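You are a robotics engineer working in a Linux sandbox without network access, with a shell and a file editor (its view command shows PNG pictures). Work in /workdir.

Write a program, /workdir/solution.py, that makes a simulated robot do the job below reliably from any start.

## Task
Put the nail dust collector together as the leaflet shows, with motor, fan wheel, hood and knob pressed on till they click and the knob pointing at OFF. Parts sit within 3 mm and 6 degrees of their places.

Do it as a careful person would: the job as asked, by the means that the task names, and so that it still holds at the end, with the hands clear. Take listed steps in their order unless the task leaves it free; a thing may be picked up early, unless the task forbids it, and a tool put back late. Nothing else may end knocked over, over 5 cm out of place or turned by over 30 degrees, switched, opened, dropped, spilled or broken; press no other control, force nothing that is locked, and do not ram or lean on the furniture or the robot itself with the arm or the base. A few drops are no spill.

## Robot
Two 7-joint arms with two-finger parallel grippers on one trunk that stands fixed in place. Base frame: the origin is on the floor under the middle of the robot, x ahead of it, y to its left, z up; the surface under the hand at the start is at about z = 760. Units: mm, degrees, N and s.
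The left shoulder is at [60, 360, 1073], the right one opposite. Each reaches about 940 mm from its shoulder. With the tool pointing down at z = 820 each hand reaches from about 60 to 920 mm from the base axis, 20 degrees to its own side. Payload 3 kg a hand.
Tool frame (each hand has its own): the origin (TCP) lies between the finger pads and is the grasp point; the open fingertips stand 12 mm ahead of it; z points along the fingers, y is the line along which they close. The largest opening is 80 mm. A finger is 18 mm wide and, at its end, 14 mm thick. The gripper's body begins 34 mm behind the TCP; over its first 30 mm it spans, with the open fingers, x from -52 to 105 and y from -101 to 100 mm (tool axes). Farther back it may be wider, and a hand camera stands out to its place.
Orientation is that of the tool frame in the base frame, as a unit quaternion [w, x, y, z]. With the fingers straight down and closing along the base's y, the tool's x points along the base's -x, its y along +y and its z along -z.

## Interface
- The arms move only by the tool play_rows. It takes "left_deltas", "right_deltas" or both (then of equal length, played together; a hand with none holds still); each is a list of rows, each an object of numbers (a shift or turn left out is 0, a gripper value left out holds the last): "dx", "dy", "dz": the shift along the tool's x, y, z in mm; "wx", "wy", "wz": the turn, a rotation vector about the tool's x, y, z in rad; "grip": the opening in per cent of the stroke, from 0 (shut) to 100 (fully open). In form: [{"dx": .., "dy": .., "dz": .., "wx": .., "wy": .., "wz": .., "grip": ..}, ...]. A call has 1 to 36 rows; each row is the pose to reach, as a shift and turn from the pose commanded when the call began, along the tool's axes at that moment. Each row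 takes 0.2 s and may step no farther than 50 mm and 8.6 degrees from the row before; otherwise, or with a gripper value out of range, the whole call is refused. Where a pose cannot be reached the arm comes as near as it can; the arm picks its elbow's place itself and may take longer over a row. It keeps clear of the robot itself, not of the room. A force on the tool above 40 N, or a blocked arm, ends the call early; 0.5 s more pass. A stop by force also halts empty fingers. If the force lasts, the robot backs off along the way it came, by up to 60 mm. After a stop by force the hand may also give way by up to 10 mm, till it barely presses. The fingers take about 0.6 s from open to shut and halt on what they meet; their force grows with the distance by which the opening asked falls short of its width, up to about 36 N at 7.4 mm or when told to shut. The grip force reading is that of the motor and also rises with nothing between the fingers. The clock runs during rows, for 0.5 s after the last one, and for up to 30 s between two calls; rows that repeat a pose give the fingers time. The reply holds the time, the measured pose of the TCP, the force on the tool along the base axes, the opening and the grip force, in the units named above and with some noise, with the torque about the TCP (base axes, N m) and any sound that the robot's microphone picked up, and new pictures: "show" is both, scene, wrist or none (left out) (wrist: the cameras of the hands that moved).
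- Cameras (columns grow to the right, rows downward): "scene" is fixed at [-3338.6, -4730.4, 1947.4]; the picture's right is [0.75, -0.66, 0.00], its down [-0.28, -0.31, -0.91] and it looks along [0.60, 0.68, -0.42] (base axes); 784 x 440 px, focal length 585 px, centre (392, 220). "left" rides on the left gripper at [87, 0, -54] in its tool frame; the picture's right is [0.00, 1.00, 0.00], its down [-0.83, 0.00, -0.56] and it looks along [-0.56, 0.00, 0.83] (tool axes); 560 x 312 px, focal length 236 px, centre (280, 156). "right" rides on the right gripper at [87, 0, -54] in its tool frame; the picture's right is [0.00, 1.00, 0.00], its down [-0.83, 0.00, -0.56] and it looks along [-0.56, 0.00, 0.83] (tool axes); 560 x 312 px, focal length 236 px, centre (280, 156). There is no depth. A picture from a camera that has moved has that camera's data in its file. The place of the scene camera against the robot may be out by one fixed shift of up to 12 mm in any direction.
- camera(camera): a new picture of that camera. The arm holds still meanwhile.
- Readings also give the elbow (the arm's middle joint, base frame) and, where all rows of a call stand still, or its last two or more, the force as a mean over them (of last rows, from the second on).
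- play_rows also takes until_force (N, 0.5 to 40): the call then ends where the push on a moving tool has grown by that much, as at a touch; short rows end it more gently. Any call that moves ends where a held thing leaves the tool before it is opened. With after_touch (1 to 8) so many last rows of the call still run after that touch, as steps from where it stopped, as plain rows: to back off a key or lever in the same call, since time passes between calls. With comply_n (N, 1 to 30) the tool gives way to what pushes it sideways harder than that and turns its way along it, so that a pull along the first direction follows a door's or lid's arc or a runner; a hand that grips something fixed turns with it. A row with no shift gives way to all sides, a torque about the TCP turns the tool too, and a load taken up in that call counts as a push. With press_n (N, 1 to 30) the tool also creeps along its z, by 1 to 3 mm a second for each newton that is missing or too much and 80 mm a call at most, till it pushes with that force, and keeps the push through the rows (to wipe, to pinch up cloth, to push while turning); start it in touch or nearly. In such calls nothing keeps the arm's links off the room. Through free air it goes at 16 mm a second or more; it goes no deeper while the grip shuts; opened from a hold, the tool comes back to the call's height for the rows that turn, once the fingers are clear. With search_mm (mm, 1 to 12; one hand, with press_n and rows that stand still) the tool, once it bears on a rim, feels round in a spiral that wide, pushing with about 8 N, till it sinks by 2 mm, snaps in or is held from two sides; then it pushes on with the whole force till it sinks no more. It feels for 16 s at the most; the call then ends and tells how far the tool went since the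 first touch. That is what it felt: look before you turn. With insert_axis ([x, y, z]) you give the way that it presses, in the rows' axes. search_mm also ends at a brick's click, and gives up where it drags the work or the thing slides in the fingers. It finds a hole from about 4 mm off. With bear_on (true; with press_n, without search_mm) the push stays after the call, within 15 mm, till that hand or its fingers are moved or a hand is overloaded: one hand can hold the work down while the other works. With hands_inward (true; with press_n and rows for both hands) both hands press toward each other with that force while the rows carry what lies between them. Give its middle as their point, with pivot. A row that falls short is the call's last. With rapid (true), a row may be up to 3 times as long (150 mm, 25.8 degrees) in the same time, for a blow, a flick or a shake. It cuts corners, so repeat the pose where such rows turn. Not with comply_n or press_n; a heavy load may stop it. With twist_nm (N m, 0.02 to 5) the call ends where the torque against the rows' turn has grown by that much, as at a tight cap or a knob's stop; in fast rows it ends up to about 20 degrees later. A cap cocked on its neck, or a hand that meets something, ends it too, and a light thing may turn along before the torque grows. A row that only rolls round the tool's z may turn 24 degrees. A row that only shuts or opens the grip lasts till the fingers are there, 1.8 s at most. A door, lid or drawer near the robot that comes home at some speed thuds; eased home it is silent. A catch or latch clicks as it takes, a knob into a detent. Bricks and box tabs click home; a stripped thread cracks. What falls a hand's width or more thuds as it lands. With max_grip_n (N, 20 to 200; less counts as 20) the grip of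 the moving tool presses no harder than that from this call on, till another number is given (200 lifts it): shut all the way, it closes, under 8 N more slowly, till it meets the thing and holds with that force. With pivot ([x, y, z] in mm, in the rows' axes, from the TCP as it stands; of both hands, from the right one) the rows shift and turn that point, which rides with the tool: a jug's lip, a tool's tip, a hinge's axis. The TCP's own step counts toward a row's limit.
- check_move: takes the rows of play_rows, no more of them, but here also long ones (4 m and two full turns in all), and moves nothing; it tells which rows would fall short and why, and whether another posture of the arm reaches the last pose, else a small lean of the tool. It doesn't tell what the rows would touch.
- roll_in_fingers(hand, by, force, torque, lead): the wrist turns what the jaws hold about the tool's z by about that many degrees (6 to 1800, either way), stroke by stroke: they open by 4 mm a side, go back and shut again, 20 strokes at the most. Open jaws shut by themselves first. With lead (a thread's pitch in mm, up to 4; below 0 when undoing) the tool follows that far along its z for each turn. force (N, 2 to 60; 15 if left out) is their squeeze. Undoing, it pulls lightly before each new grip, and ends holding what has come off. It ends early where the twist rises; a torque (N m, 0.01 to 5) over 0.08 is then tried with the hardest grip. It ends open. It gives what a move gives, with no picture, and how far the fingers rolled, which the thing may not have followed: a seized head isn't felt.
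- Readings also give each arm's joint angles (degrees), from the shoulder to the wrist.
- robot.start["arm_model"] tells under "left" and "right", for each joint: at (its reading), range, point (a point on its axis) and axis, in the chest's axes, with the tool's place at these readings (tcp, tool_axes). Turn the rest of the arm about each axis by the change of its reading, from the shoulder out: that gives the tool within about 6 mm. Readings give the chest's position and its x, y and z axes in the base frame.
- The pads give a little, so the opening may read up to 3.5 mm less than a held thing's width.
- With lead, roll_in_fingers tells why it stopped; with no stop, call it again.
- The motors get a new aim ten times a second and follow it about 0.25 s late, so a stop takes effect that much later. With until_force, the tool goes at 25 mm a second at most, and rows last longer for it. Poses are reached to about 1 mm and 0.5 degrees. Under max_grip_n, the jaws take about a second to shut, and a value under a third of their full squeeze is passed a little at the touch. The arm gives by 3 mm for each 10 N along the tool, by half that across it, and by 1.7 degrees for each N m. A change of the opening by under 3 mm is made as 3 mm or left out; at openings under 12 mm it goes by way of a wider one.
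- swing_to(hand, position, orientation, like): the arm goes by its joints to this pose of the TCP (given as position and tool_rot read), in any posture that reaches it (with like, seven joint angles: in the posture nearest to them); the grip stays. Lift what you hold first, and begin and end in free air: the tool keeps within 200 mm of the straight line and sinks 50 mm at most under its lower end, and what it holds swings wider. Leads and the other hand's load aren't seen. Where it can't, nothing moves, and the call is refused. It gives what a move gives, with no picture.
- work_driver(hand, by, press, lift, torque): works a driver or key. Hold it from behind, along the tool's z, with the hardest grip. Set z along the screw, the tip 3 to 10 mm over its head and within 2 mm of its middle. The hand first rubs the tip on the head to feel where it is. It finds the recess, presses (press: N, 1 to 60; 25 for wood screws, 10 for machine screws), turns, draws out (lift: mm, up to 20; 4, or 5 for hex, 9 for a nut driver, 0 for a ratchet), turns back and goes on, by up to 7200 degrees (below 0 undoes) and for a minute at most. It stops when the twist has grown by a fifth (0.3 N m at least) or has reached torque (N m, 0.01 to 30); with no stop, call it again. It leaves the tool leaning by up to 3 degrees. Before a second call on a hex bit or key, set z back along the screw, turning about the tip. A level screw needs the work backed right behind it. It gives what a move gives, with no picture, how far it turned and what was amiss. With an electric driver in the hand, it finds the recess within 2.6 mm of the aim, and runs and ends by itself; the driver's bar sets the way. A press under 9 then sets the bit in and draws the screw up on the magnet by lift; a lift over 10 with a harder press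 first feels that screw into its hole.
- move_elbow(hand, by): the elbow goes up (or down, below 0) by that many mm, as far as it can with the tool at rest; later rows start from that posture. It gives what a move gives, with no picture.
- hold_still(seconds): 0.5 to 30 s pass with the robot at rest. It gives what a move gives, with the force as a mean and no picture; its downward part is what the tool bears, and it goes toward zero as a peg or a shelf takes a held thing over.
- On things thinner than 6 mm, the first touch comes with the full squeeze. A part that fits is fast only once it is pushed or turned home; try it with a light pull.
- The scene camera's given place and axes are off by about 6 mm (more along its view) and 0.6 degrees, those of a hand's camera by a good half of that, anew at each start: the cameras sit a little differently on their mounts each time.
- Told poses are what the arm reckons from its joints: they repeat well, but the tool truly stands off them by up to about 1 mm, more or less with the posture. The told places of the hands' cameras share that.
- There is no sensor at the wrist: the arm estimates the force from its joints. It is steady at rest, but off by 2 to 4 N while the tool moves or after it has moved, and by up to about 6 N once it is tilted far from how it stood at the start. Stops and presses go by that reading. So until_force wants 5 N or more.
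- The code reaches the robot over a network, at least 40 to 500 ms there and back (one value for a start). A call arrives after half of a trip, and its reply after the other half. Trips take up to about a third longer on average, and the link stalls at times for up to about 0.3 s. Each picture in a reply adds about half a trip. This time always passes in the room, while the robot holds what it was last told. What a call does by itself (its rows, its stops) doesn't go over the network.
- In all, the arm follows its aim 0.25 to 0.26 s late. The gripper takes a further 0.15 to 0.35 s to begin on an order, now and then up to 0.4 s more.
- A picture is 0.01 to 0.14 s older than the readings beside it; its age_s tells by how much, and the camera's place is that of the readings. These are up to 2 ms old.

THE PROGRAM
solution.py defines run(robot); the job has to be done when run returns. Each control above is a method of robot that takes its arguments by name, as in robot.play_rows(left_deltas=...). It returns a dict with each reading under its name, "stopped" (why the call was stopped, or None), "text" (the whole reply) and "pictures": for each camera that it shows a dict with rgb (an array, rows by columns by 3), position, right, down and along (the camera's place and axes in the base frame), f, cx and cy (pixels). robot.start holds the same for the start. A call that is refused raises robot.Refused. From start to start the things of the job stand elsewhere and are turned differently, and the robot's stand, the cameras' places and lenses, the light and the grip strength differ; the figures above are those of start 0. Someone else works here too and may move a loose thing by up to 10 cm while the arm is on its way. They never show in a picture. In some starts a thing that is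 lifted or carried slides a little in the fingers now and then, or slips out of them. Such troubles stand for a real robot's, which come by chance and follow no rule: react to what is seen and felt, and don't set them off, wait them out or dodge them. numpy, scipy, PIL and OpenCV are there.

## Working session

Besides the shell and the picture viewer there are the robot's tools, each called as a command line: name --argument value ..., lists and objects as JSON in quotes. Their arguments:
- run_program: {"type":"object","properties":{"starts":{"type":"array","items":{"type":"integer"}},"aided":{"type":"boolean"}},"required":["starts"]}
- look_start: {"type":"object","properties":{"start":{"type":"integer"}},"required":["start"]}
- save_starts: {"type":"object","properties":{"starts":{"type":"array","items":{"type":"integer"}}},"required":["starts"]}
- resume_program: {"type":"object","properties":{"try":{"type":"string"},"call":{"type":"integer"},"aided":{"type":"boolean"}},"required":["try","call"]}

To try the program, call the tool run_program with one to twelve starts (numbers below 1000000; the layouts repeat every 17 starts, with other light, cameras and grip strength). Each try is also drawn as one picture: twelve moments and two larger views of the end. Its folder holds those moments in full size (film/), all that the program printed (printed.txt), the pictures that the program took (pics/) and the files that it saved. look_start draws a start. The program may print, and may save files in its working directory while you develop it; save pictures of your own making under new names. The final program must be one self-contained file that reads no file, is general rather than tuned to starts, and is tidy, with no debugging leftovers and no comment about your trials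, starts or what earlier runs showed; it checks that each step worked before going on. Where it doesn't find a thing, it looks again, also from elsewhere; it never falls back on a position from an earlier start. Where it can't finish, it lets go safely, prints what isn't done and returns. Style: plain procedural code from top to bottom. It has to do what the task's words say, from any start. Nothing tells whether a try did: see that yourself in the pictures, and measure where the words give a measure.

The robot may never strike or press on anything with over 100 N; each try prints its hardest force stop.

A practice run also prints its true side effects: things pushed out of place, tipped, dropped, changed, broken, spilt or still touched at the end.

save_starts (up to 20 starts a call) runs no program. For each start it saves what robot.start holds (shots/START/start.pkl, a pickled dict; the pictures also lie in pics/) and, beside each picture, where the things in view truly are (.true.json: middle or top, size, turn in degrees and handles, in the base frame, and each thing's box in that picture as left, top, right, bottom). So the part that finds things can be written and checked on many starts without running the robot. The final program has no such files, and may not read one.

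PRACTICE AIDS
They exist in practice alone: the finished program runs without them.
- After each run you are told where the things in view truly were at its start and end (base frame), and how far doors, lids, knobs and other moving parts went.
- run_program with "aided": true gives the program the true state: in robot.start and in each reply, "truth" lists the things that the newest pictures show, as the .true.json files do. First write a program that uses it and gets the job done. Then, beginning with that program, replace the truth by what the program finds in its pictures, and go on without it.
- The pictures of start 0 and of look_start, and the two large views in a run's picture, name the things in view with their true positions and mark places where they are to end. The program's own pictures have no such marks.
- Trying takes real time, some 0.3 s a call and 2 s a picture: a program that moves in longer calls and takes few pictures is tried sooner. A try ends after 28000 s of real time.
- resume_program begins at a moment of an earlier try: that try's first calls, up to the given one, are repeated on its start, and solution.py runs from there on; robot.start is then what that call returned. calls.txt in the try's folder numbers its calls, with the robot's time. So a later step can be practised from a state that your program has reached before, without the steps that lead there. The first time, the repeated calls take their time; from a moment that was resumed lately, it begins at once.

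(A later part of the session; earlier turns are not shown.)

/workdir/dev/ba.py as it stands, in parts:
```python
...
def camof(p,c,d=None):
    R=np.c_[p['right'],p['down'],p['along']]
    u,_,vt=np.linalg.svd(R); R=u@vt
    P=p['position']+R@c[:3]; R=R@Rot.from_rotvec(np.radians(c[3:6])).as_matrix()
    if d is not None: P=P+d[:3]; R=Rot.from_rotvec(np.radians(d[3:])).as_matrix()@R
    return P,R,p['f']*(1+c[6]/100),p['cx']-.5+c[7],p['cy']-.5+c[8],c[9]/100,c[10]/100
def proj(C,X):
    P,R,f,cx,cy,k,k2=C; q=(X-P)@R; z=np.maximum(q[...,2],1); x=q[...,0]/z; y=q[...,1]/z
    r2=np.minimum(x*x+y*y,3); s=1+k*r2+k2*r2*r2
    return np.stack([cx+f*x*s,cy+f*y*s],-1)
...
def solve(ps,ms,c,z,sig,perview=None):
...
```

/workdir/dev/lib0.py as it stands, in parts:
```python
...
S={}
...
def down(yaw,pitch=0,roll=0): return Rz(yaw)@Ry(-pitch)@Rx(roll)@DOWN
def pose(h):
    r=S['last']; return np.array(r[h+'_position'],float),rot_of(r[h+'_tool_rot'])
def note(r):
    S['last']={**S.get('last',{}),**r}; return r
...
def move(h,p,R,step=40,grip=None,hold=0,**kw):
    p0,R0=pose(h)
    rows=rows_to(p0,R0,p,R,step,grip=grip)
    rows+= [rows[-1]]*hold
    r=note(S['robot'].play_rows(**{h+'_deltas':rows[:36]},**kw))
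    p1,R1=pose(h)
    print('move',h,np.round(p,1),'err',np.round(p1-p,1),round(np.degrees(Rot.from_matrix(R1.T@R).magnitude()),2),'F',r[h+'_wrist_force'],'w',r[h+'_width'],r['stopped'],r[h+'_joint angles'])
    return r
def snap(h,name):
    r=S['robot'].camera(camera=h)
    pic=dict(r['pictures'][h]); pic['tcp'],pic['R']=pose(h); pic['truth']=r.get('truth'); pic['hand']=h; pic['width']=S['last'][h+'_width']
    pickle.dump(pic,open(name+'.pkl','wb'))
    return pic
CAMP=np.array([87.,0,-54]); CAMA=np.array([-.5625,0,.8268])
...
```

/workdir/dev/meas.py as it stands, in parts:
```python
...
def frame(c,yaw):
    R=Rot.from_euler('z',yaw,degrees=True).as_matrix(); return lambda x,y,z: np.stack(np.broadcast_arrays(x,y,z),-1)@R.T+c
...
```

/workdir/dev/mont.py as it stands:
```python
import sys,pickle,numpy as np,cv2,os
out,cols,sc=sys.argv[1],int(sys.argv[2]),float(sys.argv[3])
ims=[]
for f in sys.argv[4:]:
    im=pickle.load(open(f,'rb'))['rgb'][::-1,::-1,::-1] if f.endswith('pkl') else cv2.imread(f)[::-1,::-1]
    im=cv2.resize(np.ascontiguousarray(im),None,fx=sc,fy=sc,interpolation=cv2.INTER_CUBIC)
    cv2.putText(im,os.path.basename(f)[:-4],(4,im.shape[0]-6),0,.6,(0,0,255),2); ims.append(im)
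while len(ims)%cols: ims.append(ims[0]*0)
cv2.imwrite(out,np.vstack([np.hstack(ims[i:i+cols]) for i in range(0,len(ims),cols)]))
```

View /workdir/out/a.png

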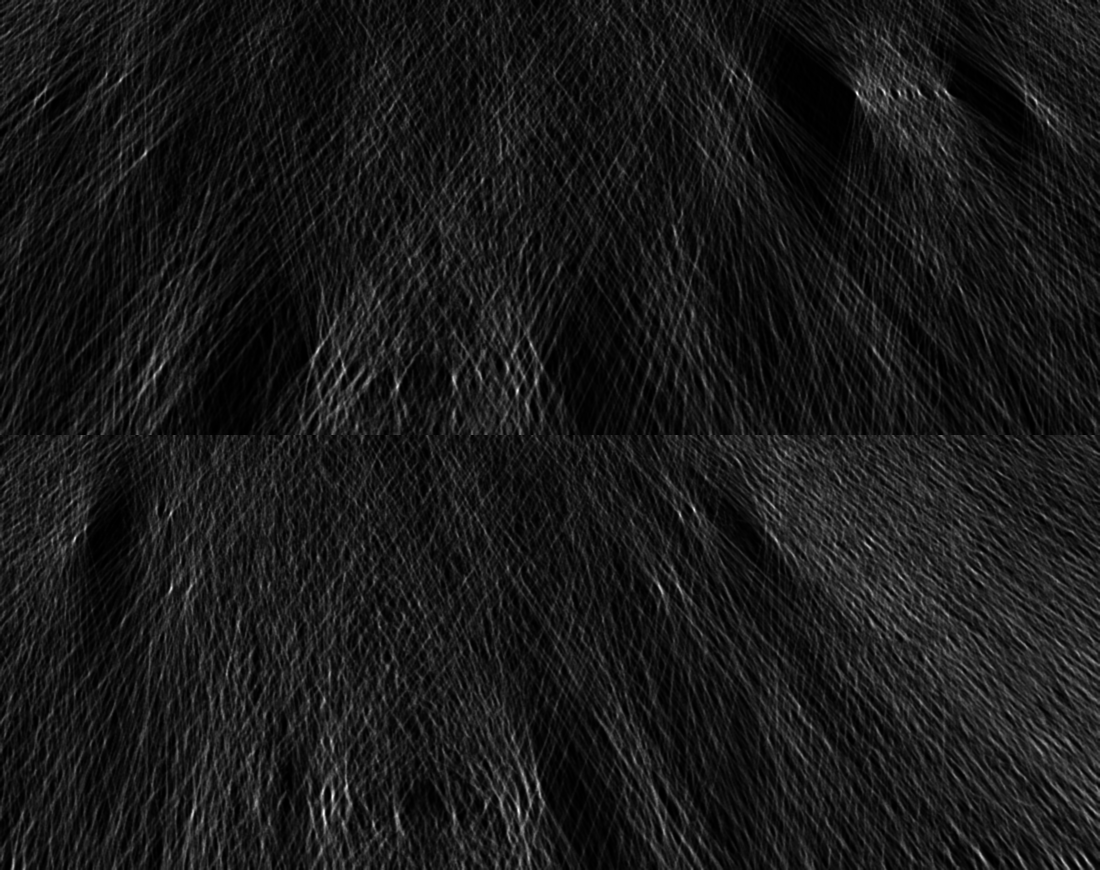

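```bash
cd /workdir; cat > dev/e3.py <<'E'
def shot(name):
    p=snap('right',name); p['other']=pose('left'); p['ow']=S['last']['left_width']; pickle.dump(p,open(name+'.pkl','wb'))
def run(robot):
    S['robot']=robot; note(robot.start)
    T=np.array([560,60,1000.])
    move('left',T,down(-90))
    R=down(90,56); move('right',T+[0,0,20]-R@(CAMP+CAMA*230),R,hold=2)
    shot('g0')
    move('left',T,down(-90),grip=45,hold=6); shot('g1'); snap('left','s45')
    move('left',T,down(-90),grip=0,hold=6); shot('g2'); snap('left','s0'); print(S['last']['text'])
    move('left',T,down(0),grip=45,hold=6); shot('g3')
    move('left',T,down(-45),grip=45,hold=3); shot('g4')
    move('left',T,down(0),grip=45,hold=3)
    p0,R0=pose('left'); cum=np.zeros(6)
    for d in [[0]*6,[0]*6,[.3,0,0,0,0,0],[.3,0,0,0,0,0],[.3,0,0,0,0,0],[-.3,0,0,0,0,0],[-.3,0,0,0,0,0],[0,.5,0,0,0,0],[0,-.5,0,0,0,0],[0,0,1,0,0,0],[0,0,3,0,0,0],[0,0,5,0,0,0],[0,0,10,0,0,0],[0,0,10,0,0,0],[0,0,20,0,0,0],[0,0,40,0,0,0],[0]*6,[0,0,-40,0,0,0],[0,0,-40,0,0,0],[0,0,40,0,0,0],[0,0,40,0,0,0],[0]*6]:
        r=note(robot.play_rows(left_deltas=[dict(zip(('dx','dy','dz','wx','wy','wz'),d))]*2)); cum+=d
        p,R=pose('left'); print(d[:3],np.round(R0.T@(p-p0)-cum[:3],2),np.round(np.degrees(Rot.from_matrix(R0.T@R).as_rotvec()),2),r['left_wrist_force'],r['clock'])
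    print(r['text']); print(r.keys())
    print(robot.check_move(left_deltas=[dict(dx=-400)]))
    print(robot.hold_still(seconds=.5)['text'])
E
cat dev/lib0.py dev/e3.py > solution.py
```

```text
(no output)
```

run_program --starts '[6]' --aided true

```text
start 6: the program ran to its end; ended at 48 s after 38 calls; force stops 0; side effects: none; picture: runs/005_start6/film.png
truly, at the start (base frame, mm): dust collector housing middle [668.0, 15.0, 801.0], turned -93.0 degrees; fan guard middle [714.0, 369.0, 784.0], turned 92.0 degrees; filter cassette middle [534.0, -345.0, 780.0], turned -96.0 degrees; filter cassette middle [634.0, -351.0, 780.0], turned -9.0 degrees; fan motor middle [626.0, 191.0, 786.0], turned 13.0 degrees; fan wheel middle [708.0, 201.0, 780.0], turned -95.0 degrees; grille hood middle [689.0, -215.0, 787.0], turned -86.0 degrees; speed knob middle [626.0, 249.0, 778.0], turned 90.0 degrees; teal parts board middle [675.0, 282.0, 770.0], turned -95.0 degrees; blue parts board middle [606.0, -257.0, 766.0], turned -99.0 degrees; practice nail middle [847.0, 144.0, 774.0], turned -99.0 degrees; practice nail middle [857.0, 229.0, 774.0], turned -93.0 degrees; gel brush middle [768.0, -93.0, 768.0], turned -99.0 degrees; cotton pad middle [779.0, -379.0, 767.0], its own corners [[746.0, -352.0, 766.0], [751.0, -402.0, 766.0], [812.0, -405.0, 766.0], [807.0, -355.0, 766.0]], 100% lying open; gel brush middle [802.0, -97.0, 768.0], turned -96.0 degrees; cotton pad middle [787.0, -310.0, 767.0], its own corners [[759.0, -279.0, 766.0], [755.0, -328.0, 766.0], [814.0, -342.0, 766.0], [819.0, -292.0, 766.0]], 100% lying open
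truly, at the end (base frame, mm): dust collector housing middle [668.0, 15.0, 801.0], turned -93.0 degrees; fan guard middle [714.0, 369.0, 784.0], turned 92.0 degrees; filter cassette middle [634.0, -351.0, 780.0], turned -9.0 degrees; fan motor middle [626.0, 191.0, 786.0], turned 13.0 degrees; fan wheel middle [708.0, 201.0, 780.0], turned -95.0 degrees; grille hood middle [689.0, -215.0, 787.0], turned -86.0 degrees; speed knob middle [626.0, 249.0, 778.0], turned 90.0 degrees; teal parts board middle [675.0, 282.0, 770.0], turned -95.0 degrees; gel brush middle [802.0, -97.0, 768.0], turned -96.0 degrees; practice nail middle [847.0, 144.0, 774.0], turned -99.0 degrees; gel brush middle [835.0, -101.0, 768.0], turned -97.0 degrees; blue parts board middle [606.0, -257.0, 766.0], turned -99.0 degrees; practice nail middle [857.0, 229.0, 774.0], turned -93.0 degrees; pink gel pot middle [908.0, -19.0, 772.0], turned -97.0 degrees; red polish pot middle [899.0, -99.0, 772.0], turned -97.0 degrees; practice nail middle [867.0, 313.0, 774.0], turned -94.0 degrees
, {'name': 'fan wheel', 'centre': [708.0, 201.0, 780.0], 'size': [86.0, 86.0, 21.0], 'yaw': -95.0, 'tilt': 0, 'foot_top_z': [769.0, 790.0]}, {'name': 'grille hood', 'centre': [689.0, -215.0, 787.0], 'size': [136.0, 116.0, 35.0], 'yaw': -86.0, 'tilt': 0, 'foot_top_z': [769.0, 804.0]}, {'name': 'speed knob', 'centre': [626.0, 249.0, 778.0], 'size': [28.0, 28.0, 16.0], 'yaw': 90.0, 'tilt': 0, 'foot_top_z': [769.0, 786.0]}, {'name': 'teal parts board', 'centre': [675.0, 282.0, 770.0], 'size': [270.0, 190.0, 13.0], 'yaw': -95.0, 'tilt': 0, 'foot_top_z': [763.0, 776.0]}, {'name': 'gel brush', 'centre': [802.0, -97.0, 768.0], 'size': [140.0, 9.0, 9.0], 'yaw': -96.0, 'tilt': 4, 'foot_top_z': [763.0, 773.0]}, {'name':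 'practice nail', 'centre': [847.0, 144.0, 774.0], 'size': [40.0, 40.0, 22.0], 'yaw': -99.0, 'tilt': 0, 'foot_top_z': [763.0, 785.0]}, {'name': 'gel brush', 'centre': [835.0, -101.0, 768.0], 'size': [140.0, 9.0, 9.0], 'yaw': -97.0, 'tilt': 4, 'foot_top_z': [763.0, 773.0]}, {'name': 'blue parts board', 'centre': [606.0, -257.0, 766.0], 'size': [290.0, 190.0, 6.0], 'yaw': -99.0, 'tilt': 0, 'foot_top_z': [763.0, 769.0]}, {'name': 'practice nail', 'centre': [857.0, 229.0, 774.0], 'size': [40.0, 40.0, 22.0], 'yaw': -93.0, 'tilt': 0, 'foot_top_z': [763.0, 785.0]}, {'name': 'pink gel pot', 'centre': [908.0, -19.0, 772.0], 'size': [52.0, 52.0, 18.0], 'yaw': -97.0, 'tilt': 0, 'foot_top_z': [763.0, 781.0]}, {'name': 'red polish pot', 'centre': [899.0, -99.0, 772.0], 'size': [52.0, 52.0, 18.0], 'yaw': -97.0, 'tilt': 0, 'foot_top_z': [763.0, 781.0]}, {'name': 'practice nail', 'centre': [867.0, 313.0, 774.0], 'size': [40.0, 40.0, 22.0], 'yaw': -94.0, 'tilt': 0, 'foot_top_z': [763.0, 785.0]}], 'pictures': {}}
clock: 48.2
left_position: [558.9, 60.3, 910.8]
left_tool_rot: [-0.002, 0.0, 1.0, 0.001]
left_wrist_force: [1.3, -0.8, -0.1]
left_mean force: [1.28, -0.83, -0.16]
left_ft_torque: [0.12, 0.2, 0.2]
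left_width: 35.9
left_finger_force: 0.0
left_joint angles: [22.9, 18.2, 8.3, 119.8, -3.7, 42.4, 33.5]
left_elbow: [217.8, 280.1, 1348.0]
right_position: [559.9, -76.3, 1061.0]
right_tool_rot: [-0.331, 0.624, -0.624, -0.333]
right_wrist_force: [1.5, 0.0, 1.9]
right_mean force: [1.43, 0.11, 2.0]
right_ft_torque: [0.03, 0.05, 0.16]
right_width: 80.0
right_finger_force: 0.1
right_joint angles: [22.6, 1.7, -5.0, 127.0, 70.5, 57.2, -117.4]
right_elbow: [147.0, -330.8, 1386.1]
chest position: [0.0, -0.0, 1073.0]
chest axes: [[1.0, 0.0, 0.0], [0.0, 1.0, 0.0], [0.0, 0.0, 1.0]]
```

```bash
cd /workdir; grep -v "^right_\|^chest" runs/005_start6/printed.txt | cut -c1-420 | head -44; python3 - <<'E'
import sys; sys.path.insert(0,'dev')
from ba import *
c=np.array([-1.46,-2.35,-3.28,0.11,0.2,-0.09,0,0,0,0,0])
ims=[]
for n,ax in(('g0',1),('g1',1),('g2',1),('g3',0)):
    p=pickle.load(open(f'runs/005_start6/{n}.pkl','rb')); C=camof(p,c); T,R=p['other']
    a,z=np.meshgrid(np.arange(-115,115,.25),np.arange(-100,25,.25))
    X=np.zeros(a.shape+(3,)); X[...,ax]=a; X[...,2]=z
    print(R.T@(C[0]-T))
    uv=proj(C,X@R.T+T).astype(np.float32); im=cv2.remap(p['rgb'],uv[...,0],uv[...,1],cv2.INTER_CUBIC)[...,::-1].copy()
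    for i in range(-110,115,10):
        for j in range(-100,25,10): cv2.circle(im,((i+115)*4,(j+100)*4),2 if (i%50==0 and j%50==0) else 1,(0,0,255),-1)
    ims.append(im)
cv2.imwrite('out/a.png',np.vstack([np.hstack(ims[:2]),np.hstack(ims[2:])]))
E
python3 dev/mont.py out/b.png 2 1.2 runs/005_start6/{g3,g4,s45,s0}.pkl
```

```text
move left [ 560.   60. 1000.] err [-0.1  0.1 -0.6] 0.26 F [2.2, -0.6, -0.6] w 80.0 None [16.4, 10.8, 15.2, 116.1, -3.5, 53.8, -56.7]
move right [ 560.   -76.6 1061. ] err [ 0.3  0.1 -0.1] 0.18 F [0.2, 0.0, 2.0] w 80.0 None [22.6, 1.8, -5.0, 126.9, 70.5, 57.2, -117.4]
move left [ 560.   60. 1000.] err [0.3 0.2 0.7] 0.41 F [2.3, -1.8, -0.5] w 35.9 None [16.4, 10.5, 15.2, 116.4, -3.8, 53.3, -56.8]
move left [ 560.   60. 1000.] err [-0.5 -0.4 -0.4] 0.2 F [1.8, -1.6, -0.6] w 0.0 None [16.3, 10.6, 15.2, 116.4, -3.2, 53.4, -56.6]
clock: 11.9
left_position: [559.5, 59.6, 999.6]
left_tool_rot: [0.0, 0.706, 0.708, -0.001]
left_wrist_force: [1.8, -1.6, -0.6]
left_mean force: [1.85, -1.56, -0.53]
left_ft_torque: [0.19, 0.07, 0.24]
left_width: 0.0
left_finger_force: 26.8
left_joint angles: [16.3, 10.6, 15.2, 116.4, -3.2, 53.4, -56.6]
left_elbow: [185.0, 300.9, 1368.9]
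left joints allow a turn about the tool's z of: [150.0, -180.0]
move left [ 560.   60. 1000.] err [ 0.  -0.3  0. ] 0.41 F [1.3, -1.4, -0.2] w 35.9 None [22.9, 10.2, 8.4, 116.5, -1.9, 53.0, 32.2]
move left [ 560.   60. 1000.] err [0.5 0.2 0.2] 0.12 F [1.6, -1.3, 0.0] w 35.9 None [19.4, 10.5, 12.0, 116.2, -2.8, 53.6, -12.1]
move left [ 560.   60. 1000.] err [-0.2 -0.2  0.2] 0.32 F [1.8, -1.2, 0.0] w 35.9 None [22.6, 10.4, 8.7, 116.2, -1.6, 53.6, 32.1]
[0, 0, 0] [0. 0. 0.] [0. 0. 0.] [1.8, -1.2, 0.0] 23.8
[0, 0, 0] [0. 0. 0.] [0. 0. 0.] [1.9, -1.3, 0.1] 24.9
[0.3, 0, 0] [-0.3  0.   0. ] [0. 0. 0.] [1.9, -1.4, 0.0] 26.0
[0.3, 0, 0] [-0.1  0.4  0.1] [0. 0. 0.] [2.4, -1.9, 0.0] 27.1
[0.3, 0, 0] [-0.4  0.4  0.2] [0. 0. 0.] [2.5, -1.9, 0.1] 28.1
[-0.3, 0, 0] [-0.1  0.4  0.2] [0. 0. 0.] [2.4, -1.9, 0.1] 29.2
[-0.3, 0, 0] [0.2 0.4 0.1] [0. 0. 0.] [2.3, -1.9, 0.1] 30.4
[0, 0.5, 0] [ 0.2 -0.1  0.2] [0. 0. 0.] [2.4, -1.9, 0.0] 31.5
[0, -0.5, 0] [0.2 0.4 0.1] [0. 0. 0.] [2.4, -1.9, 0.0] 32.6
[0, 0, 1] [ 0.2  0.5 -0. ] [0. 0. 0.] [1.8, -1.9, 0.1] 33.7
[0, 0, 3] [0.28 0.32 0.3 ] [0. 0. 0.] [1.1, -2.2, 0.5] 34.8
[0, 0, 5] [0.06 0.14 0.  ] [0. 0. 0.] [1.3, -2.3, 0.5] 35.9
[0, 0, 10] [-0.18  0.28  0.5 ] [0. 0. 0.] [1.2, -2.0, -0.2] 37.0
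[0, 0, 10] [0.08 0.52 0.4 ] [0. 0. 0.] [1.8, -0.9, -0.4] 38.1
[0, 0, 20] [-0.2  0.7 -0.1] [0. 0. 0.] [0.8, -1.0, 0.0] 39.1
[0, 0, 40] [0.04 1.36 0.1 ] [0. 0. 0.] [1.5, 0.4, -0.9] 40.2
[0, 0, 0] [-0.06  1.16 -0.1 ] [0. 0. 0.] [1.6, 0.5, -0.8] 41.3
[0, 0, -40] [0.7 0.4 0. ] [-0.34 -0.   -0.  ] [1.4, -1.0, -0.4] 42.4
[0, 0, -40] [-0.04  0.44 -0.  ] [-0.34 -0.   -0.  ] [1.7, -0.9, -1.1] 43.5
[0, 0, 40] [-0.1  0.7  0.2] [-0.34 -0.   -0.  ] [0.3, -0.7, 0.4] 44.6
[0, 0, 40] [0.34 1.06 0.3 ] [-0.34  0.    0.11] [1.3, -0.8, -0.1] 45.7
[0, 0, 0] [0.24 0.76 0.4 ] [-0.34 -0.   -0.  ] [1.3, -0.9, -0.1] 46.8
clock: 46.8
left_position: [558.9, 60.2, 910.8]
left_tool_rot: [-0.002, 0.0, 1.0, 0.001]
left_wrist_force: [1.3, -0.9, -0.1]
[-233.24963418    1.42586805  -18.07454194]
[-233.43468863    2.85290143  -16.95855952]
[-232.90079166    1.57748593  -17.41082479]
[  -1.86233928 -233.03796908  -16.39462245]
```

View /workdir/out/a.png

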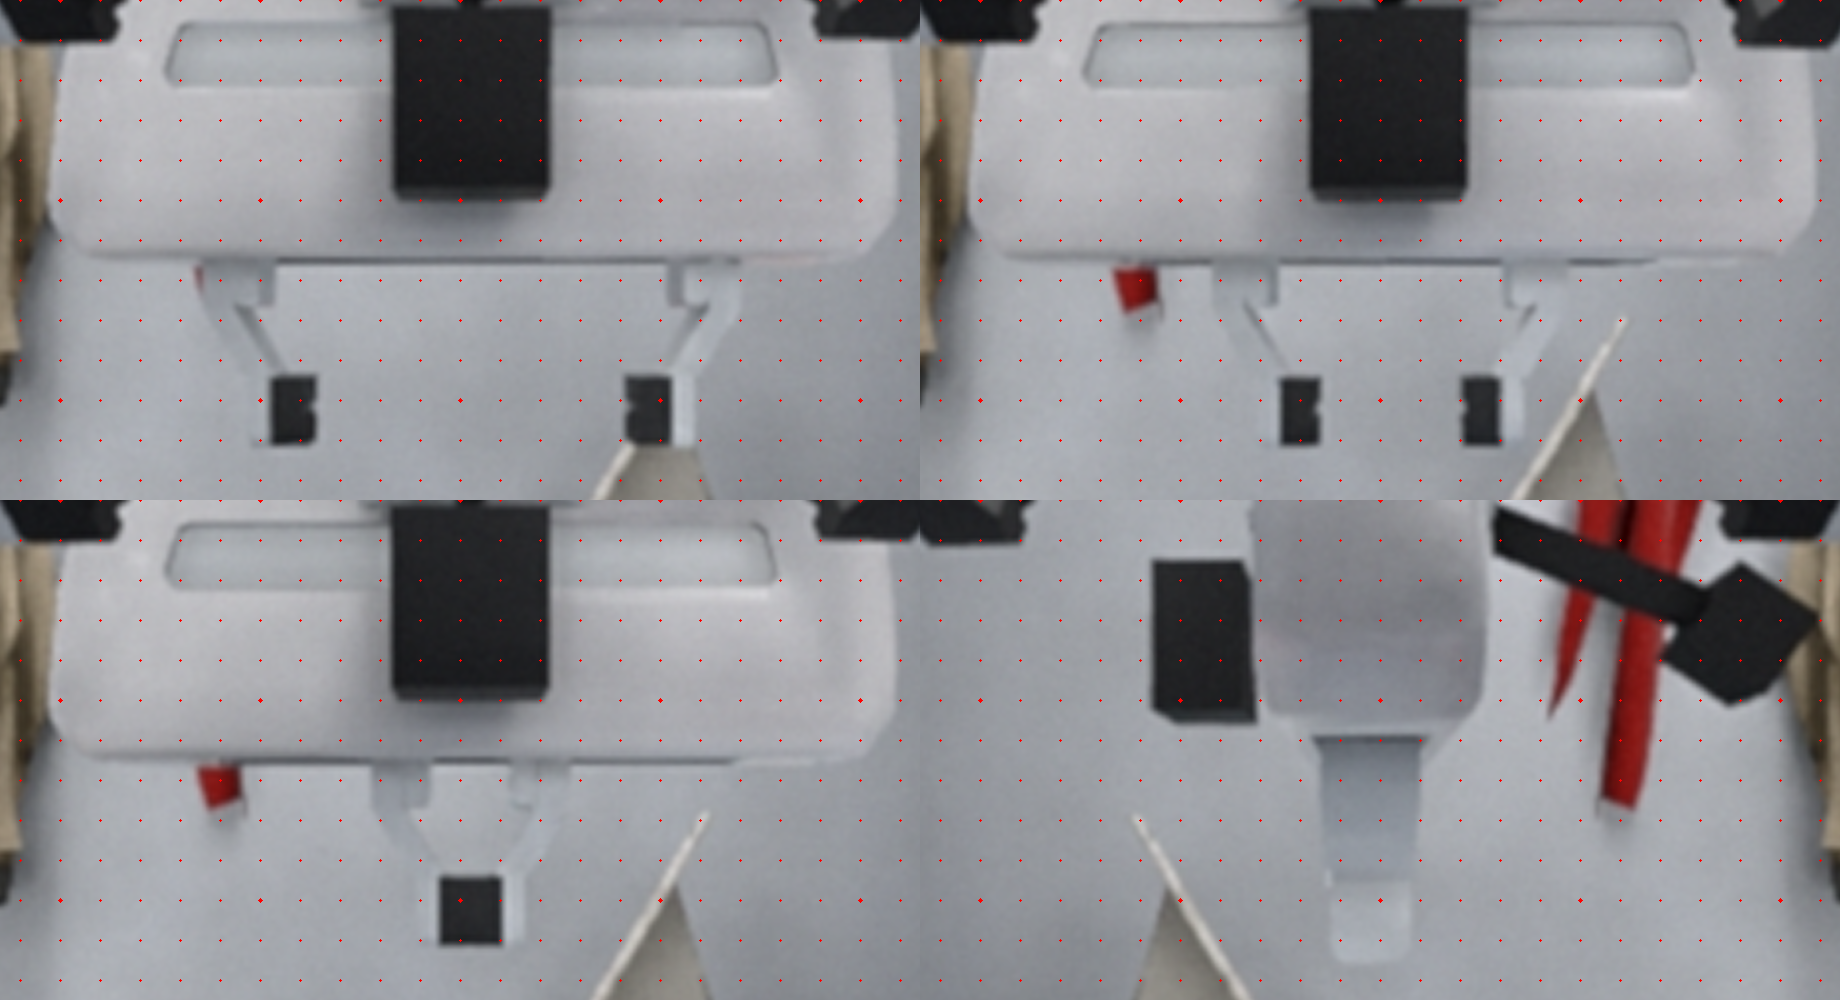

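View /workdir/out/b.png

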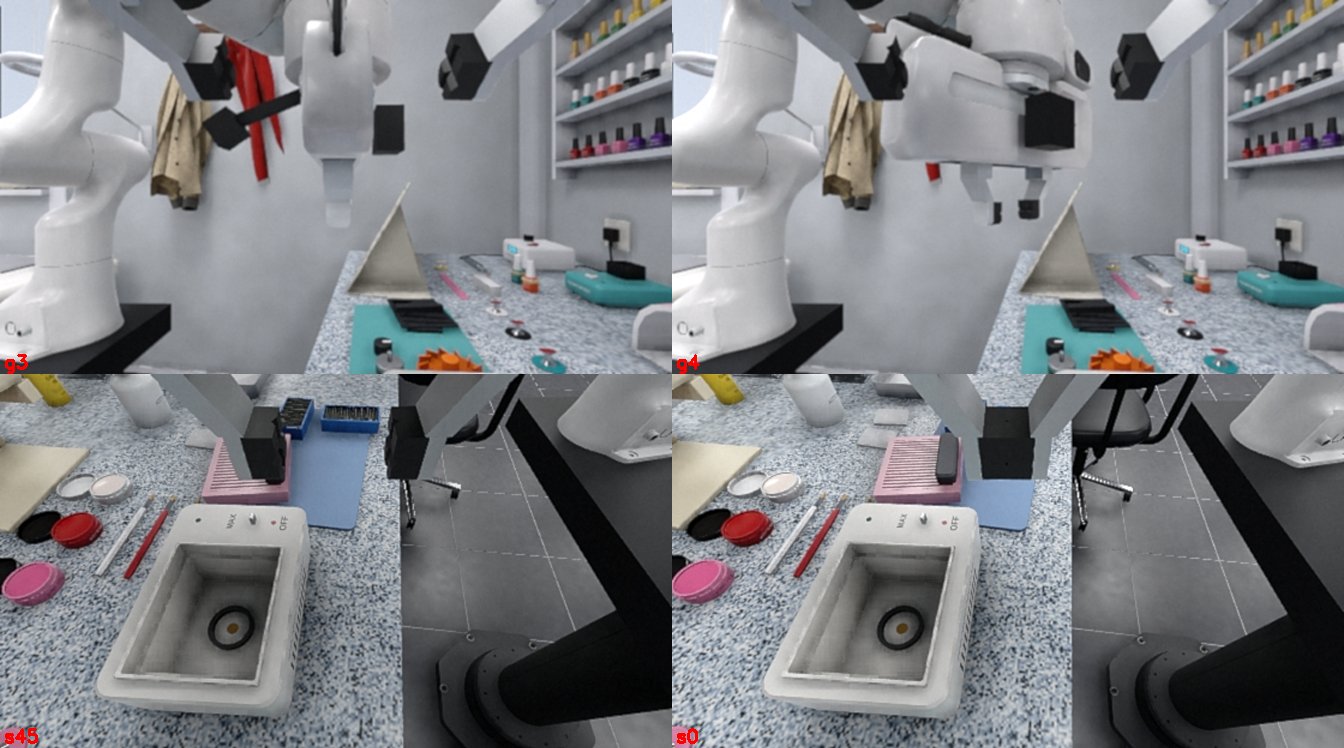

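```bash
cd /workdir; python3 - <<'E'
import pickle,glob,numpy as np
from scipy.spatial.transform import Rotation as Rot
np.set_printoptions(suppress=True,precision=3,linewidth=200)
for n in 'h1 h2 h6 t1 b1 b3 b7'.split():
    p=pickle.load(open(f'runs/004_start6/{n}.pkl','rb')); print(n,p['R'].T@(p['position']-p['tcp']),p['R'].T@p['along'],p['age_s'])
for s in range(5):
    st=pickle.load(open(f'shots/{s}/start.pkl','rb'))
    for h in('left','right'): print(s,st['pictures'][h]['position']-st[h+'_position'],st['pictures'][h]['along'])
E
grep -n "falls\|short\|reach" runs/005_start6/printed.txt | cut -c1-600
mkdir -p src; cat > src/a_base.py <<'E'
"""Assembles the nail dust collector: motor, fan wheel, guard, two filters, hood, knob.

Lengths are in mm, angles in degrees, forces in N. A pose is a 4x4 matrix in the base frame.
"""
import itertools

import cv2
import numpy as np
from scipy.optimize import least_squares
from scipy.spatial.transform import Rotation

HANDS = ("left", "right")
SIDE = {"left": 1, "right": -1}
UP = np.array([0.0, 0.0, 1.0])
FINGERS_DOWN = np.diag([-1.0, 1.0, -1.0, 1.0])
ROW_KEYS = ("dx", "dy", "dz", "wx", "wy", "wz")
STROKE = 80.0
NOMINAL_DESK = 760.0

# What the program knows at the moment; filled in by run().
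state = {}


# ---------------------------------------------------------------- poses

def shift(x=0.0, y=0.0, z=0.0):
    pose = np.eye(4)
    pose[:3, 3] = x, y, z
    return pose


def turn(x=0.0, y=0.0, z=0.0):
    pose = np.eye(4)
    pose[:3, :3] = cv2.Rodrigues(np.radians([x, y, z]))[0]
    return pose


def inverse(pose):
    return np.linalg.inv(pose)


def apply(pose, points):
    return np.asarray(points, float) @ pose[:3, :3].T + pose[:3, 3]


def unit(vectors):
    return vectors / np.maximum(np.linalg.norm(vectors, axis=-1, keepdims=True), 1e-9)


def wrap(angle):
    return (angle + 180.0) % 360.0 - 180.0


def bearing(vector):
    return np.degrees(np.arctan2(vector[1], vector[0]))


def rotation_vector(pose):
    return Rotation.from_matrix(pose[:3, :3]).as_rotvec(degrees=True)


def lean_and_yaw(pose):
    """Splits an upright thing's orientation into a lean (rotation vector in x, y) and a yaw."""
    axis = pose[:3, 2]
    lean = unit(np.array([-axis[1], axis[0]])) * np.degrees(np.arctan2(np.hypot(*axis[:2]), axis[2]))
    return lean, bearing((turn(*-lean) @ pose)[:3, 0])


def distance(one, other):
    return np.linalg.norm(one[:3, 3] - other[:3, 3])


def angle_between(one, other):
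    return np.linalg.norm(rotation_vector(inverse(one) @ other))


E
cat > src/b_motion.py <<'E'
# ---------------------------------------------------------------- moving the arms

def command(name, **arguments):
    reply = getattr(state["robot"], name)(**arguments)
    state["readings"].update(reply)
    return reply


def reading(hand, name):
    return np.array(state["readings"][hand + "_" + name], float)


def tool_pose(hand):
    pose = shift(*reading(hand, "position"))
    pose[:3, :3] = Rotation.from_quat(np.roll(reading(hand, "tool_rot"), -1)).as_matrix()
    return pose


def stretch(hand, tool):
    """Distance from shoulder to wrist that a tool pose calls for."""
    offset = apply(inverse(tool), state["shoulder"][hand]) + [0, 0, WRIST_BEHIND_TCP]
    return np.hypot(np.hypot(*offset[:2]) - WRIST_ASIDE, offset[2])


def middle_yaw(hand, position):
    """The tool's yaw at which the last joint stands in the middle of its range."""
    return bearing(position - state["shoulder"][hand]) - 45.0 * SIDE[hand]


def wrist_roll(hand, tool):
    return wrap(lean_and_yaw(tool @ FINGERS_DOWN)[1] - middle_yaw(hand, tool[:3, 3]))


def reachable(hand, tool):
    return stretch(hand, tool) < MAX_STRETCH and abs(wrist_roll(hand, tool)) < MAX_ROLL


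def path_coordinates(hand, tool):
    """Position, lean and yaw, with the yaw unwound so that paths keep within the last joint's range."""
    yaw = middle_yaw(hand, tool[:3, 3]) + wrist_roll(hand, tool)
    return np.r_[tool[:3, 3], lean_and_yaw(tool @ FINGERS_DOWN)[0], yaw]


def row_to(start, goal):
    step = inverse(start) @ goal
    return dict(zip(ROW_KEYS, map(float, np.r_[step[:3, 3], np.radians(rotation_vector(step))])))


def play(hand, rows, **options):
    return command("play_rows", **{hand + "_deltas": rows}, **options)


def move(hand, *goals, step=40.0, opening=None, **options):
    """Takes the tool through the poses on straight lines; tells whether it got there unhindered."""
    corners = [path_coordinates(hand, pose) for pose in (tool_pose(hand), *goals)]
    path = []
    for here, there in zip(corners, corners[1:]):
        way = there - here
        count = int(max(np.linalg.norm(way[:3]) / step, np.linalg.norm(way[3:]) / 7.0)) + 1
        path += [here + way * (index + 1) / count for index in range(count)]
    path.append(path[-1])
    for first in range(0, len(path), 36):
        start = tool_pose(hand)
        rows = [row_to(start, shift(*at[:3]) @ turn(*at[3:5]) @ turn(z=at[5]) @ FINGERS_DOWN)
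                for at in path[first:first + 36]]
        if opening is not None:
            rows[0]["grip"] = 100.0 * opening / STROKE
        if play(hand, rows, **options)["stopped"]:
            return False
    return distance(tool_pose(hand), goals[-1]) < 5.0


def set_opening(hand, opening, **options):
    return play(hand, [{"grip": 100.0 * min(opening, STROKE) / STROKE}] * 3, **options)


def at_height(tool, height):
    return shift(z=state["desk"] + height - tool[2, 3]) @ tool


E
cat > src/c_camera.py <<'E'
# ---------------------------------------------------------------- cameras

def make_picture(hand, raw):
    told = shift(*raw["position"])
    told[:3, :3] = Rotation.from_matrix(np.c_[raw["right"], raw["down"], raw["along"]]).as_matrix()
    picture = {"hand": hand, "rgb": np.asarray(raw["rgb"], np.float32), "told": told, "told_f": raw["f"],
               "centre": np.array([raw["cx"], raw["cy"]]) - 0.5,
               "tool": tool_pose(hand), "opening": float(reading(hand, "width"))}
    return prepare(picture)


def mounted(picture, mount):
    """The picture with its camera corrected by a shift, a turn and a change of focal length in per cent."""
    return dict(picture, camera=picture["told"] @ shift(*mount[:3]) @ turn(*mount[3:6]),
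                f=picture["told_f"] * (1 + mount[6] / 100))


def prepare(picture):
    """Applies the camera's calibration and marks the pixels that the fingers leave free."""
    picture = mounted(picture, state["mount"].get(picture["hand"], np.zeros(7)))
    picture["free"] = np.ones(picture["rgb"].shape[:2], np.uint8)
    for side, corners in itertools.product((1, -1), FINGER_BLOCKS):
        block = (np.array(corners) + [0, picture["opening"] / 2, 0]) * [1, side, 1]
        cover(picture, picture["free"], apply(picture["tool"], np.r_[block, block * [-1, 1, 1]]),
              3 if picture["hand"] in state["mount"] else 14)
    return picture


def take_picture(hand):
    return make_picture(hand, state["robot"].camera(camera=hand)["pictures"][hand])


def project(picture, points):
    local = (points - picture["camera"][:3, 3]) @ picture["camera"][:3, :3]
    return picture["centre"] + picture["f"] * local[..., :2] / np.maximum(local[..., 2:], 5.0)


def onto_plane(picture, pixels, z):
    eye = picture["camera"][:3, 3]
    rays = np.c_[(pixels - picture["centre"]) / picture["f"], np.ones(len(pixels))] @ picture["camera"][:3, :3].T
    return eye + rays * (z - eye[2]) / rays[:, 2:]


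def sample(image, pixels, method=cv2.INTER_LINEAR):
    grid = pixels.astype(np.float32).reshape(len(pixels), -1, 2)
    return cv2.remap(image, grid, None, method).reshape(pixels.shape[:-1] + image.shape[2:])


def cover(picture, mask, points, margin):
    """Clears the mask where the convex body with these corners shows."""
    hull = cv2.convexHull(np.round(project(picture, points)).astype(np.int32))
    cv2.fillConvexPoly(mask, hull, 0)
    cv2.polylines(mask, [hull], True, 0, 2 * margin)


def level_grid(centre, radius, z, cell):
    steps = np.arange(-radius, radius + cell / 2, cell)
    return np.stack(np.broadcast_arrays(centre[0] + steps[None], centre[1] + steps[:, None], z), -1)


def from_above(picture, image, grid, slant=2.2):
    """The image laid onto a level grid, and where on the grid it is seen steeply enough."""
    pixels = project(picture, grid)
    rays = picture["camera"][:3, 3] - grid
    seen = sample(picture["free"], pixels, cv2.INTER_NEAREST) > 0
    return sample(image, pixels), seen & (np.linalg.norm(rays, axis=-1) < slant * rays[..., 2])


def speckle(grey):
    """Where a view from above shows the desk's speckled top."""
    grain = cv2.cornerMinEigenVal(grey / (cv2.blur(grey, (15, 15)) + 30), 7)
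    return cv2.morphologyEx((grain > 6e-5).astype(np.uint8), cv2.MORPH_CLOSE, np.ones((3, 3)))


def patch_offset(one, other, row, column, half, reach):
    """How far a patch of one map lies shifted in the other, or None without a clear match."""
    wide = half + reach
    score = cv2.matchTemplate(other[row - wide:row + wide + 1, column - wide:column + wide + 1],
                              one[row - half:row + half + 1, column - half:column + half + 1], cv2.TM_CCOEFF_NORMED)
    _, best, _, (u, v) = cv2.minMaxLoc(score)
    if best < 0.7 or min(u, v) == 0 or max(u, v) == 2 * reach:
        return None
    near = score[v - 1:v + 2, u - 1:u + 2]
    slope = np.array([near[1, 2] - near[1, 0], near[2, 1] - near[0, 1]]) / 2
    mixed = (near[2, 2] + near[0, 0] - near[2, 0] - near[0, 2]) / 4
    bend = np.array([[near[1, 2] + near[1, 0] - 2 * best, mixed], [mixed, near[2, 1] + near[0, 1] - 2 * best]])
    if np.linalg.eigvalsh(bend).max() > -0.04:
        return None
    return np.array([u, v]) - reach - np.linalg.solve(bend, slope)


def speckle_matches(pictures, centre, desk, reach):
    """Pixels at which pairs of pictures show the same spots of the desk."""
    half = 11
    grid = level_grid(centre, 330, desk, 1.0)
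    maps, usable = [], []
    for picture in pictures:
        grey, seen = from_above(picture, picture["rgb"].mean(2), grid, 1.9)
        maps.append(cv2.GaussianBlur(grey, (0, 0), 1.0))
        usable.append(cv2.erode(speckle(maps[-1]) & seen, np.ones((2 * half + 1,) * 2)))
    matches = []
    for one, other in itertools.combinations(range(len(pictures)), 2):
        spots = np.argwhere((usable[one] & usable[other])[48:-48:14, 48:-48:14]) * 14 + 48
        pairs = []
        for row, column in spots[::len(spots) // 90 + 1]:
            offset = patch_offset(maps[one], maps[other], row, column, half, reach)
            if offset is not None:
                pairs.append([grid[row, column], grid[row, column] + np.r_[offset, 0]])
        if len(pairs) > 5:
            pairs = np.array(pairs)
            matches.append((one, other, project(pictures[one], pairs[:, 0]), project(pictures[other], pairs[:, 1])))
    return matches


def mount_misfit(values, pictures, matches):
    """Values: the mount's seven corrections, the desk's height, and a small error of each arm pose."""
    errors = values[8:].reshape(-1, 6)
    views = [mounted(picture, values[:7] + np.r_[error, 0]) for picture, error in zip(pictures, errors)]
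    misses = np.concatenate([project(views[other], onto_plane(views[one], here, values[7])) - there
                             for one, other, here, there in matches])
    misses /= 0.25 * (1 + (misses ** 2).sum(1, keepdims=True) / 0.04) ** 0.3
    return np.r_[misses.ravel(), values[:7] / [3, 3, 3, 0.4, 0.4, 0.4, 0.3],
                 (errors / [0.15, 0.15, 0.15, 0.03, 0.03, 0.03]).ravel()]


def solve_mount(pictures, centre):
    """The camera's true seat on the hand and the desk's height, or None if the desk was seen too little."""
    values = np.r_[np.zeros(7), state["desk"], np.zeros(6 * len(pictures))]
    for reach in (20, 4):
        matches = speckle_matches([mounted(picture, values) for picture in pictures], centre, values[7], reach)
        if len(matches) < 6:
            return None
        values = least_squares(mount_misfit, values, args=(pictures, matches), max_nfev=20, x_scale="jac").x
    return values[:7], values[7]


E
cat > src/a_const.py <<'E'
WRIST_BEHIND_TCP = 207.0
WRIST_ASIDE = 88.0
MAX_STRETCH = 706.0
MAX_ROLL = 150.0
FINGER_BLOCKS = ([(9, 0, 12), (9, 14, 12), (9, 0, -7), (9, 14, -7)],
                 [(9, 6, -7), (9, 14, -7), (11, 10, -25), (11, 26, -25), (11, 10, -36), (11, 27, -36)])
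E
cat > dev/e4.py <<'E'
import pickle,json
TR={}
def note(r):
    for t in r.get('truth') or []:
        k=t['name']
        if k=='filter cassette': k+=str(t['centre'][:2])
        TR[k]=t
def snap(h,name):
    r=state['robot'].camera(camera=h); note(r); p=make_picture(h,r['pictures'][h])
    q={k:p[k] for k in('hand','told','told_f','centre','tool','opening')}; q['rgb']=p['rgb'].astype(np.uint8); pickle.dump(q,open(name+'.pkl','wb')); return p
def view_pose(hand,spot,height,roll,lean=0,ahead=0):
    az=bearing(np.r_[spot[:2],0]-state['shoulder'][hand])
    for back in range(0,400,10):
        T=shift(spot[0],spot[1],state['desk']+height)@turn(z=az)@shift(x=ahead-back)@turn(y=-lean)@turn(z=roll)@FINGERS_DOWN
        if stretch(hand,T)<695: return T
def park(h):
    T=shift(*(state['shoulder'][h]+[320,SIDE[h]*60,20]))@FINGERS_DOWN
    move(h,shift(z=60)@tool_pose(h)@shift(),at_height(view_pose(h,tool_pose(h)[:3,3],330,0),330),T)
def run(robot):
    state.update(robot=robot,readings=dict(robot.start),desk=760.,mount={},shoulder={h:np.array([60,360.*SIDE[h],1073]) for h in HANDS}); note(robot.start)
    for h in HANDS: move(h,shift(*(state['shoulder'][h]+[320,SIDE[h]*60,40]))@FINGERS_DOWN)
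    move('left',shift(520,330,1150)@turn(z=10)@turn(y=15)@FINGERS_DOWN); snap('left','s0')
    move('right',shift(540,-230,1150)@turn(z=5)@turn(y=15)@FINGERS_DOWN); snap('right','s1')
    park('right')
    H=np.array(TR['dust collector housing']['centre']); W=np.array(TR['fan wheel']['centre']); hood=np.array(TR['grille hood']['centre'])
    for h,c in(('left',(H+W)/2),('right',hood)):
        ps=[]
        for i,(hh,roll,lean,ahead) in enumerate([(250,0,0,-60),(190,0,22,-150),(200,0,-15,-40),(190,70,0,-40),(190,-70,0,-40),(170,-150,0,0)]):
            ok=move(h,view_pose(h,c,hh,roll*SIDE[h],lean,ahead)); ps.append(snap(h,f'c{h[0]}{i}')); print(ok,reading(h,'joint angles'))
        for k,t in list(TR.items()):
            if any(w in k for w in (('motor','knob','wheel','guard','housing') if h=='left' else ('hood','filter'))):
                if 'guard' in k:
                    c2=np.array(t['centre'])+unit(H-t['centre'])*70
                    move(h,view_pose(h,c2,130,bearing(t['centre']-H)-90-bearing(c2-state['shoulder'][h]))); snap(h,'guard0')
                    move(h,view_pose(h,c2,130,min(100,bearing(t['centre']-H)-bearing(c2-state['shoulder'][h])))); snap(h,'guard1')
                else:
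                    move(h,view_pose(h,t['centre'],160 if 'hous' in k else 110,0)); snap(h,k.split()[1][:7]+(str(int(t['centre'][0])) if 'filter' in k else ''))
        move(h,view_pose(h,c,200,0)); park(h)
    json.dump(TR,open('truth.json','w'))
E
cat src/a_base.py src/a_const.py src/b_motion.py src/c_camera.py dev/e4.py > solution.py
```

```text
h1 [ 86.809  -1.682 -54.534] [-0.564 -0.001  0.826] 0.031
h2 [ 87.015  -0.573 -52.804] [-0.562 -0.003  0.827] 0.019
h6 [ 86.974  -1.033 -53.4  ] [-0.562  0.001  0.827] 0.032
t1 [ 86.103  -0.562 -53.299] [-0.563 -0.001  0.827] 0.024
b1 [ 86.324  -0.028 -53.783] [-0.562 -0.001  0.827] 0.015
b3 [ 86.386   0.432 -54.289] [-0.563 -0.003  0.827] 0.046
b7 [ 86.519  -0.027 -54.554] [-0.563 -0.001  0.827] 0.04
0 [-86.5  -0.4  52.9] [ 0.562 -0.001 -0.827]
0 [-86.4   0.1  54.1] [ 0.562  0.    -0.827]
1 [-86.8  -0.8  52.9] [ 0.562 -0.001 -0.827]
1 [-87.2   0.2  54.4] [ 0.562 -0.    -0.827]
2 [-86.8  -0.9  53.2] [ 0.562 -0.    -0.827]
2 [-86.6   0.   54.2] [ 0.562  0.    -0.827]
3 [-86.9  -0.7  53.1] [ 0.562 -0.001 -0.827]
3 [-86.3   0.1  54.4] [ 0.563 -0.001 -0.826]
4 [-87.1  -0.7  52.8] [ 0.565  0.    -0.825]
4 [-87.3   0.2  53.9] [ 0.563 -0.    -0.827]
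75:{'stopped': None, 'text': 'left hand would fall short: row 1 (row 1: the arm is stretched; short by 152.0 mm and 0.0 degrees; no clear posture reaches the last pose from here)', 'left hand would fall short': 'row 1 (row 1: the arm is stretched; short by 152.0 mm and 0.0 degrees; no clear posture reaches the last pose from here)', 'truth': [{'name': 'dust collector housing', 'centre': [668.0, 15.0, 801.0], 'size': [199.0, 140.0, 76.0], 'yaw': -93.0, 'tilt': 0, 'foot_top_z': [763.0, 839.0]}, {'name': 'fan guard', 'centre': [714.0, 369.0, 784.0], 'size': [121.0, 101.0, 15.0], 'yaw': 92.0, 'til
```

run_program --starts '[17]' --aided true

```text
start 17: the program ran to its end; ended at 94 s after 53 calls; force stops 0; side effects: none; picture: runs/006_start17/film.png
truly, at the start (base frame, mm): dust collector housing middle [699.0, -30.0, 796.0], turned 13.0 degrees; fan guard middle [741.0, 343.0, 778.0], turned -174.0 degrees; filter cassette middle [644.0, -396.0, 775.0], turned 0.0 degrees; filter cassette middle [756.0, -399.0, 775.0], turned 65.0 degrees; fan motor middle [638.0, 168.0, 781.0], turned -94.0 degrees; fan wheel middle [732.0, 157.0, 775.0], turned 131.0 degrees; grille hood middle [729.0, -236.0, 782.0], turned 0.0 degrees; speed knob middle [642.0, 243.0, 773.0], turned -4.0 degrees; blue parts board middle [687.0, -308.0, 761.0], turned -90.0 degrees; teal parts board middle [705.0, 259.0, 765.0], turned -94.0 degrees
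truly, at the end (base frame, mm): dust collector housing middle [699.0, -30.0, 796.0], turned 13.0 degrees; fan guard middle [741.0, 343.0, 778.0], turned -174.0 degrees; filter cassette middle [644.0, -396.0, 775.0], turned 0.0 degrees; filter cassette middle [756.0, -399.0, 775.0], turned 65.0 degrees; fan motor middle [638.0, 168.0, 781.0], turned -94.0 degrees; fan wheel middle [732.0, 157.0, 775.0], turned 131.0 degrees; grille hood middle [729.0, -236.0, 782.0], turned 0.0 degrees; speed knob middle [642.0, 243.0, 773.0], turned -4.0 degrees
True [18.5 22.6  6.5 96.9 -2.3 60.7  1.4]
True [ 17.8   7.7   6.2 137.2  -3.6  13.2   3.1]
True [20.1 39.3  6.1 75.1 -3.8 80.7  2.2]
True [28.5 29.7 -4.9 94.9  3.  55.6 68.2]
True [  9.2  31.1  18.   94.3 -11.3  56.5 -63.2]
True [   2.5   42.2   28.8   82.8  -21.4   60.2 -139. ]
True [  7.2  15.8   3.5 106.8  -1.1  57.4   0.7]
True [  6.8   1.7   3.6 145.2  -0.9  11.3   0.9]
True [ 7.8 31.3  3.4 88.3 -1.8 75.3  1.2]
True [ 16.8  23.2  -6.9 105.5   3.5  51.4  67.6]
True [ -2.   24.   13.8 104.8  -7.3  52.1 -65.3]
True [ -11.3   34.1   25.8   95.   -17.4   54.8 -139.9]
```

```bash
cd /workdir; sed '/^def run/,$d' dev/e4.py > dev/devlib.py; cat > dev/e5.py <<'E'
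def run(robot):
    state.update(robot=robot,readings=dict(robot.start),desk=763.,mount={},shoulder={h:np.array([60,360.*SIDE[h],1073]) for h in HANDS}); note(robot.start)
    h='right'
    move(h,shift(600,-560,880)@FINGERS_DOWN); cmd=[]
    for i,d in enumerate([[0,0,0],[0,0,0],[.3,0,0],[.3,0,0],[.3,0,0],[-.3,0,0],[-.3,0,0],[0,.5,0],[0,.5,0],[0,-.5,0],[0,0,1],[0,0,3],[0,0,5],[0,0,10],[0,0,10],[0,0,20],[0,0,0],[0,0,-40],[0,0,40],[.4,.4,2],[-.4,-.4,2],[0,0,2],[0,0,2],[0,0,-30],[0,20,0],[0,-20,0],[20,0,0],[-20,0,0]]):
        play(h,[dict(zip(ROW_KEYS,d))]*2); snap(h,f'm{i:02d}'); cmd.append(d)
    json.dump(cmd,open('cmd.json','w'))
E
cat src/a_base.py src/a_const.py src/b_motion.py src/c_camera.py dev/devlib.py dev/e5.py > solution.py
```

```text
(no output)
```

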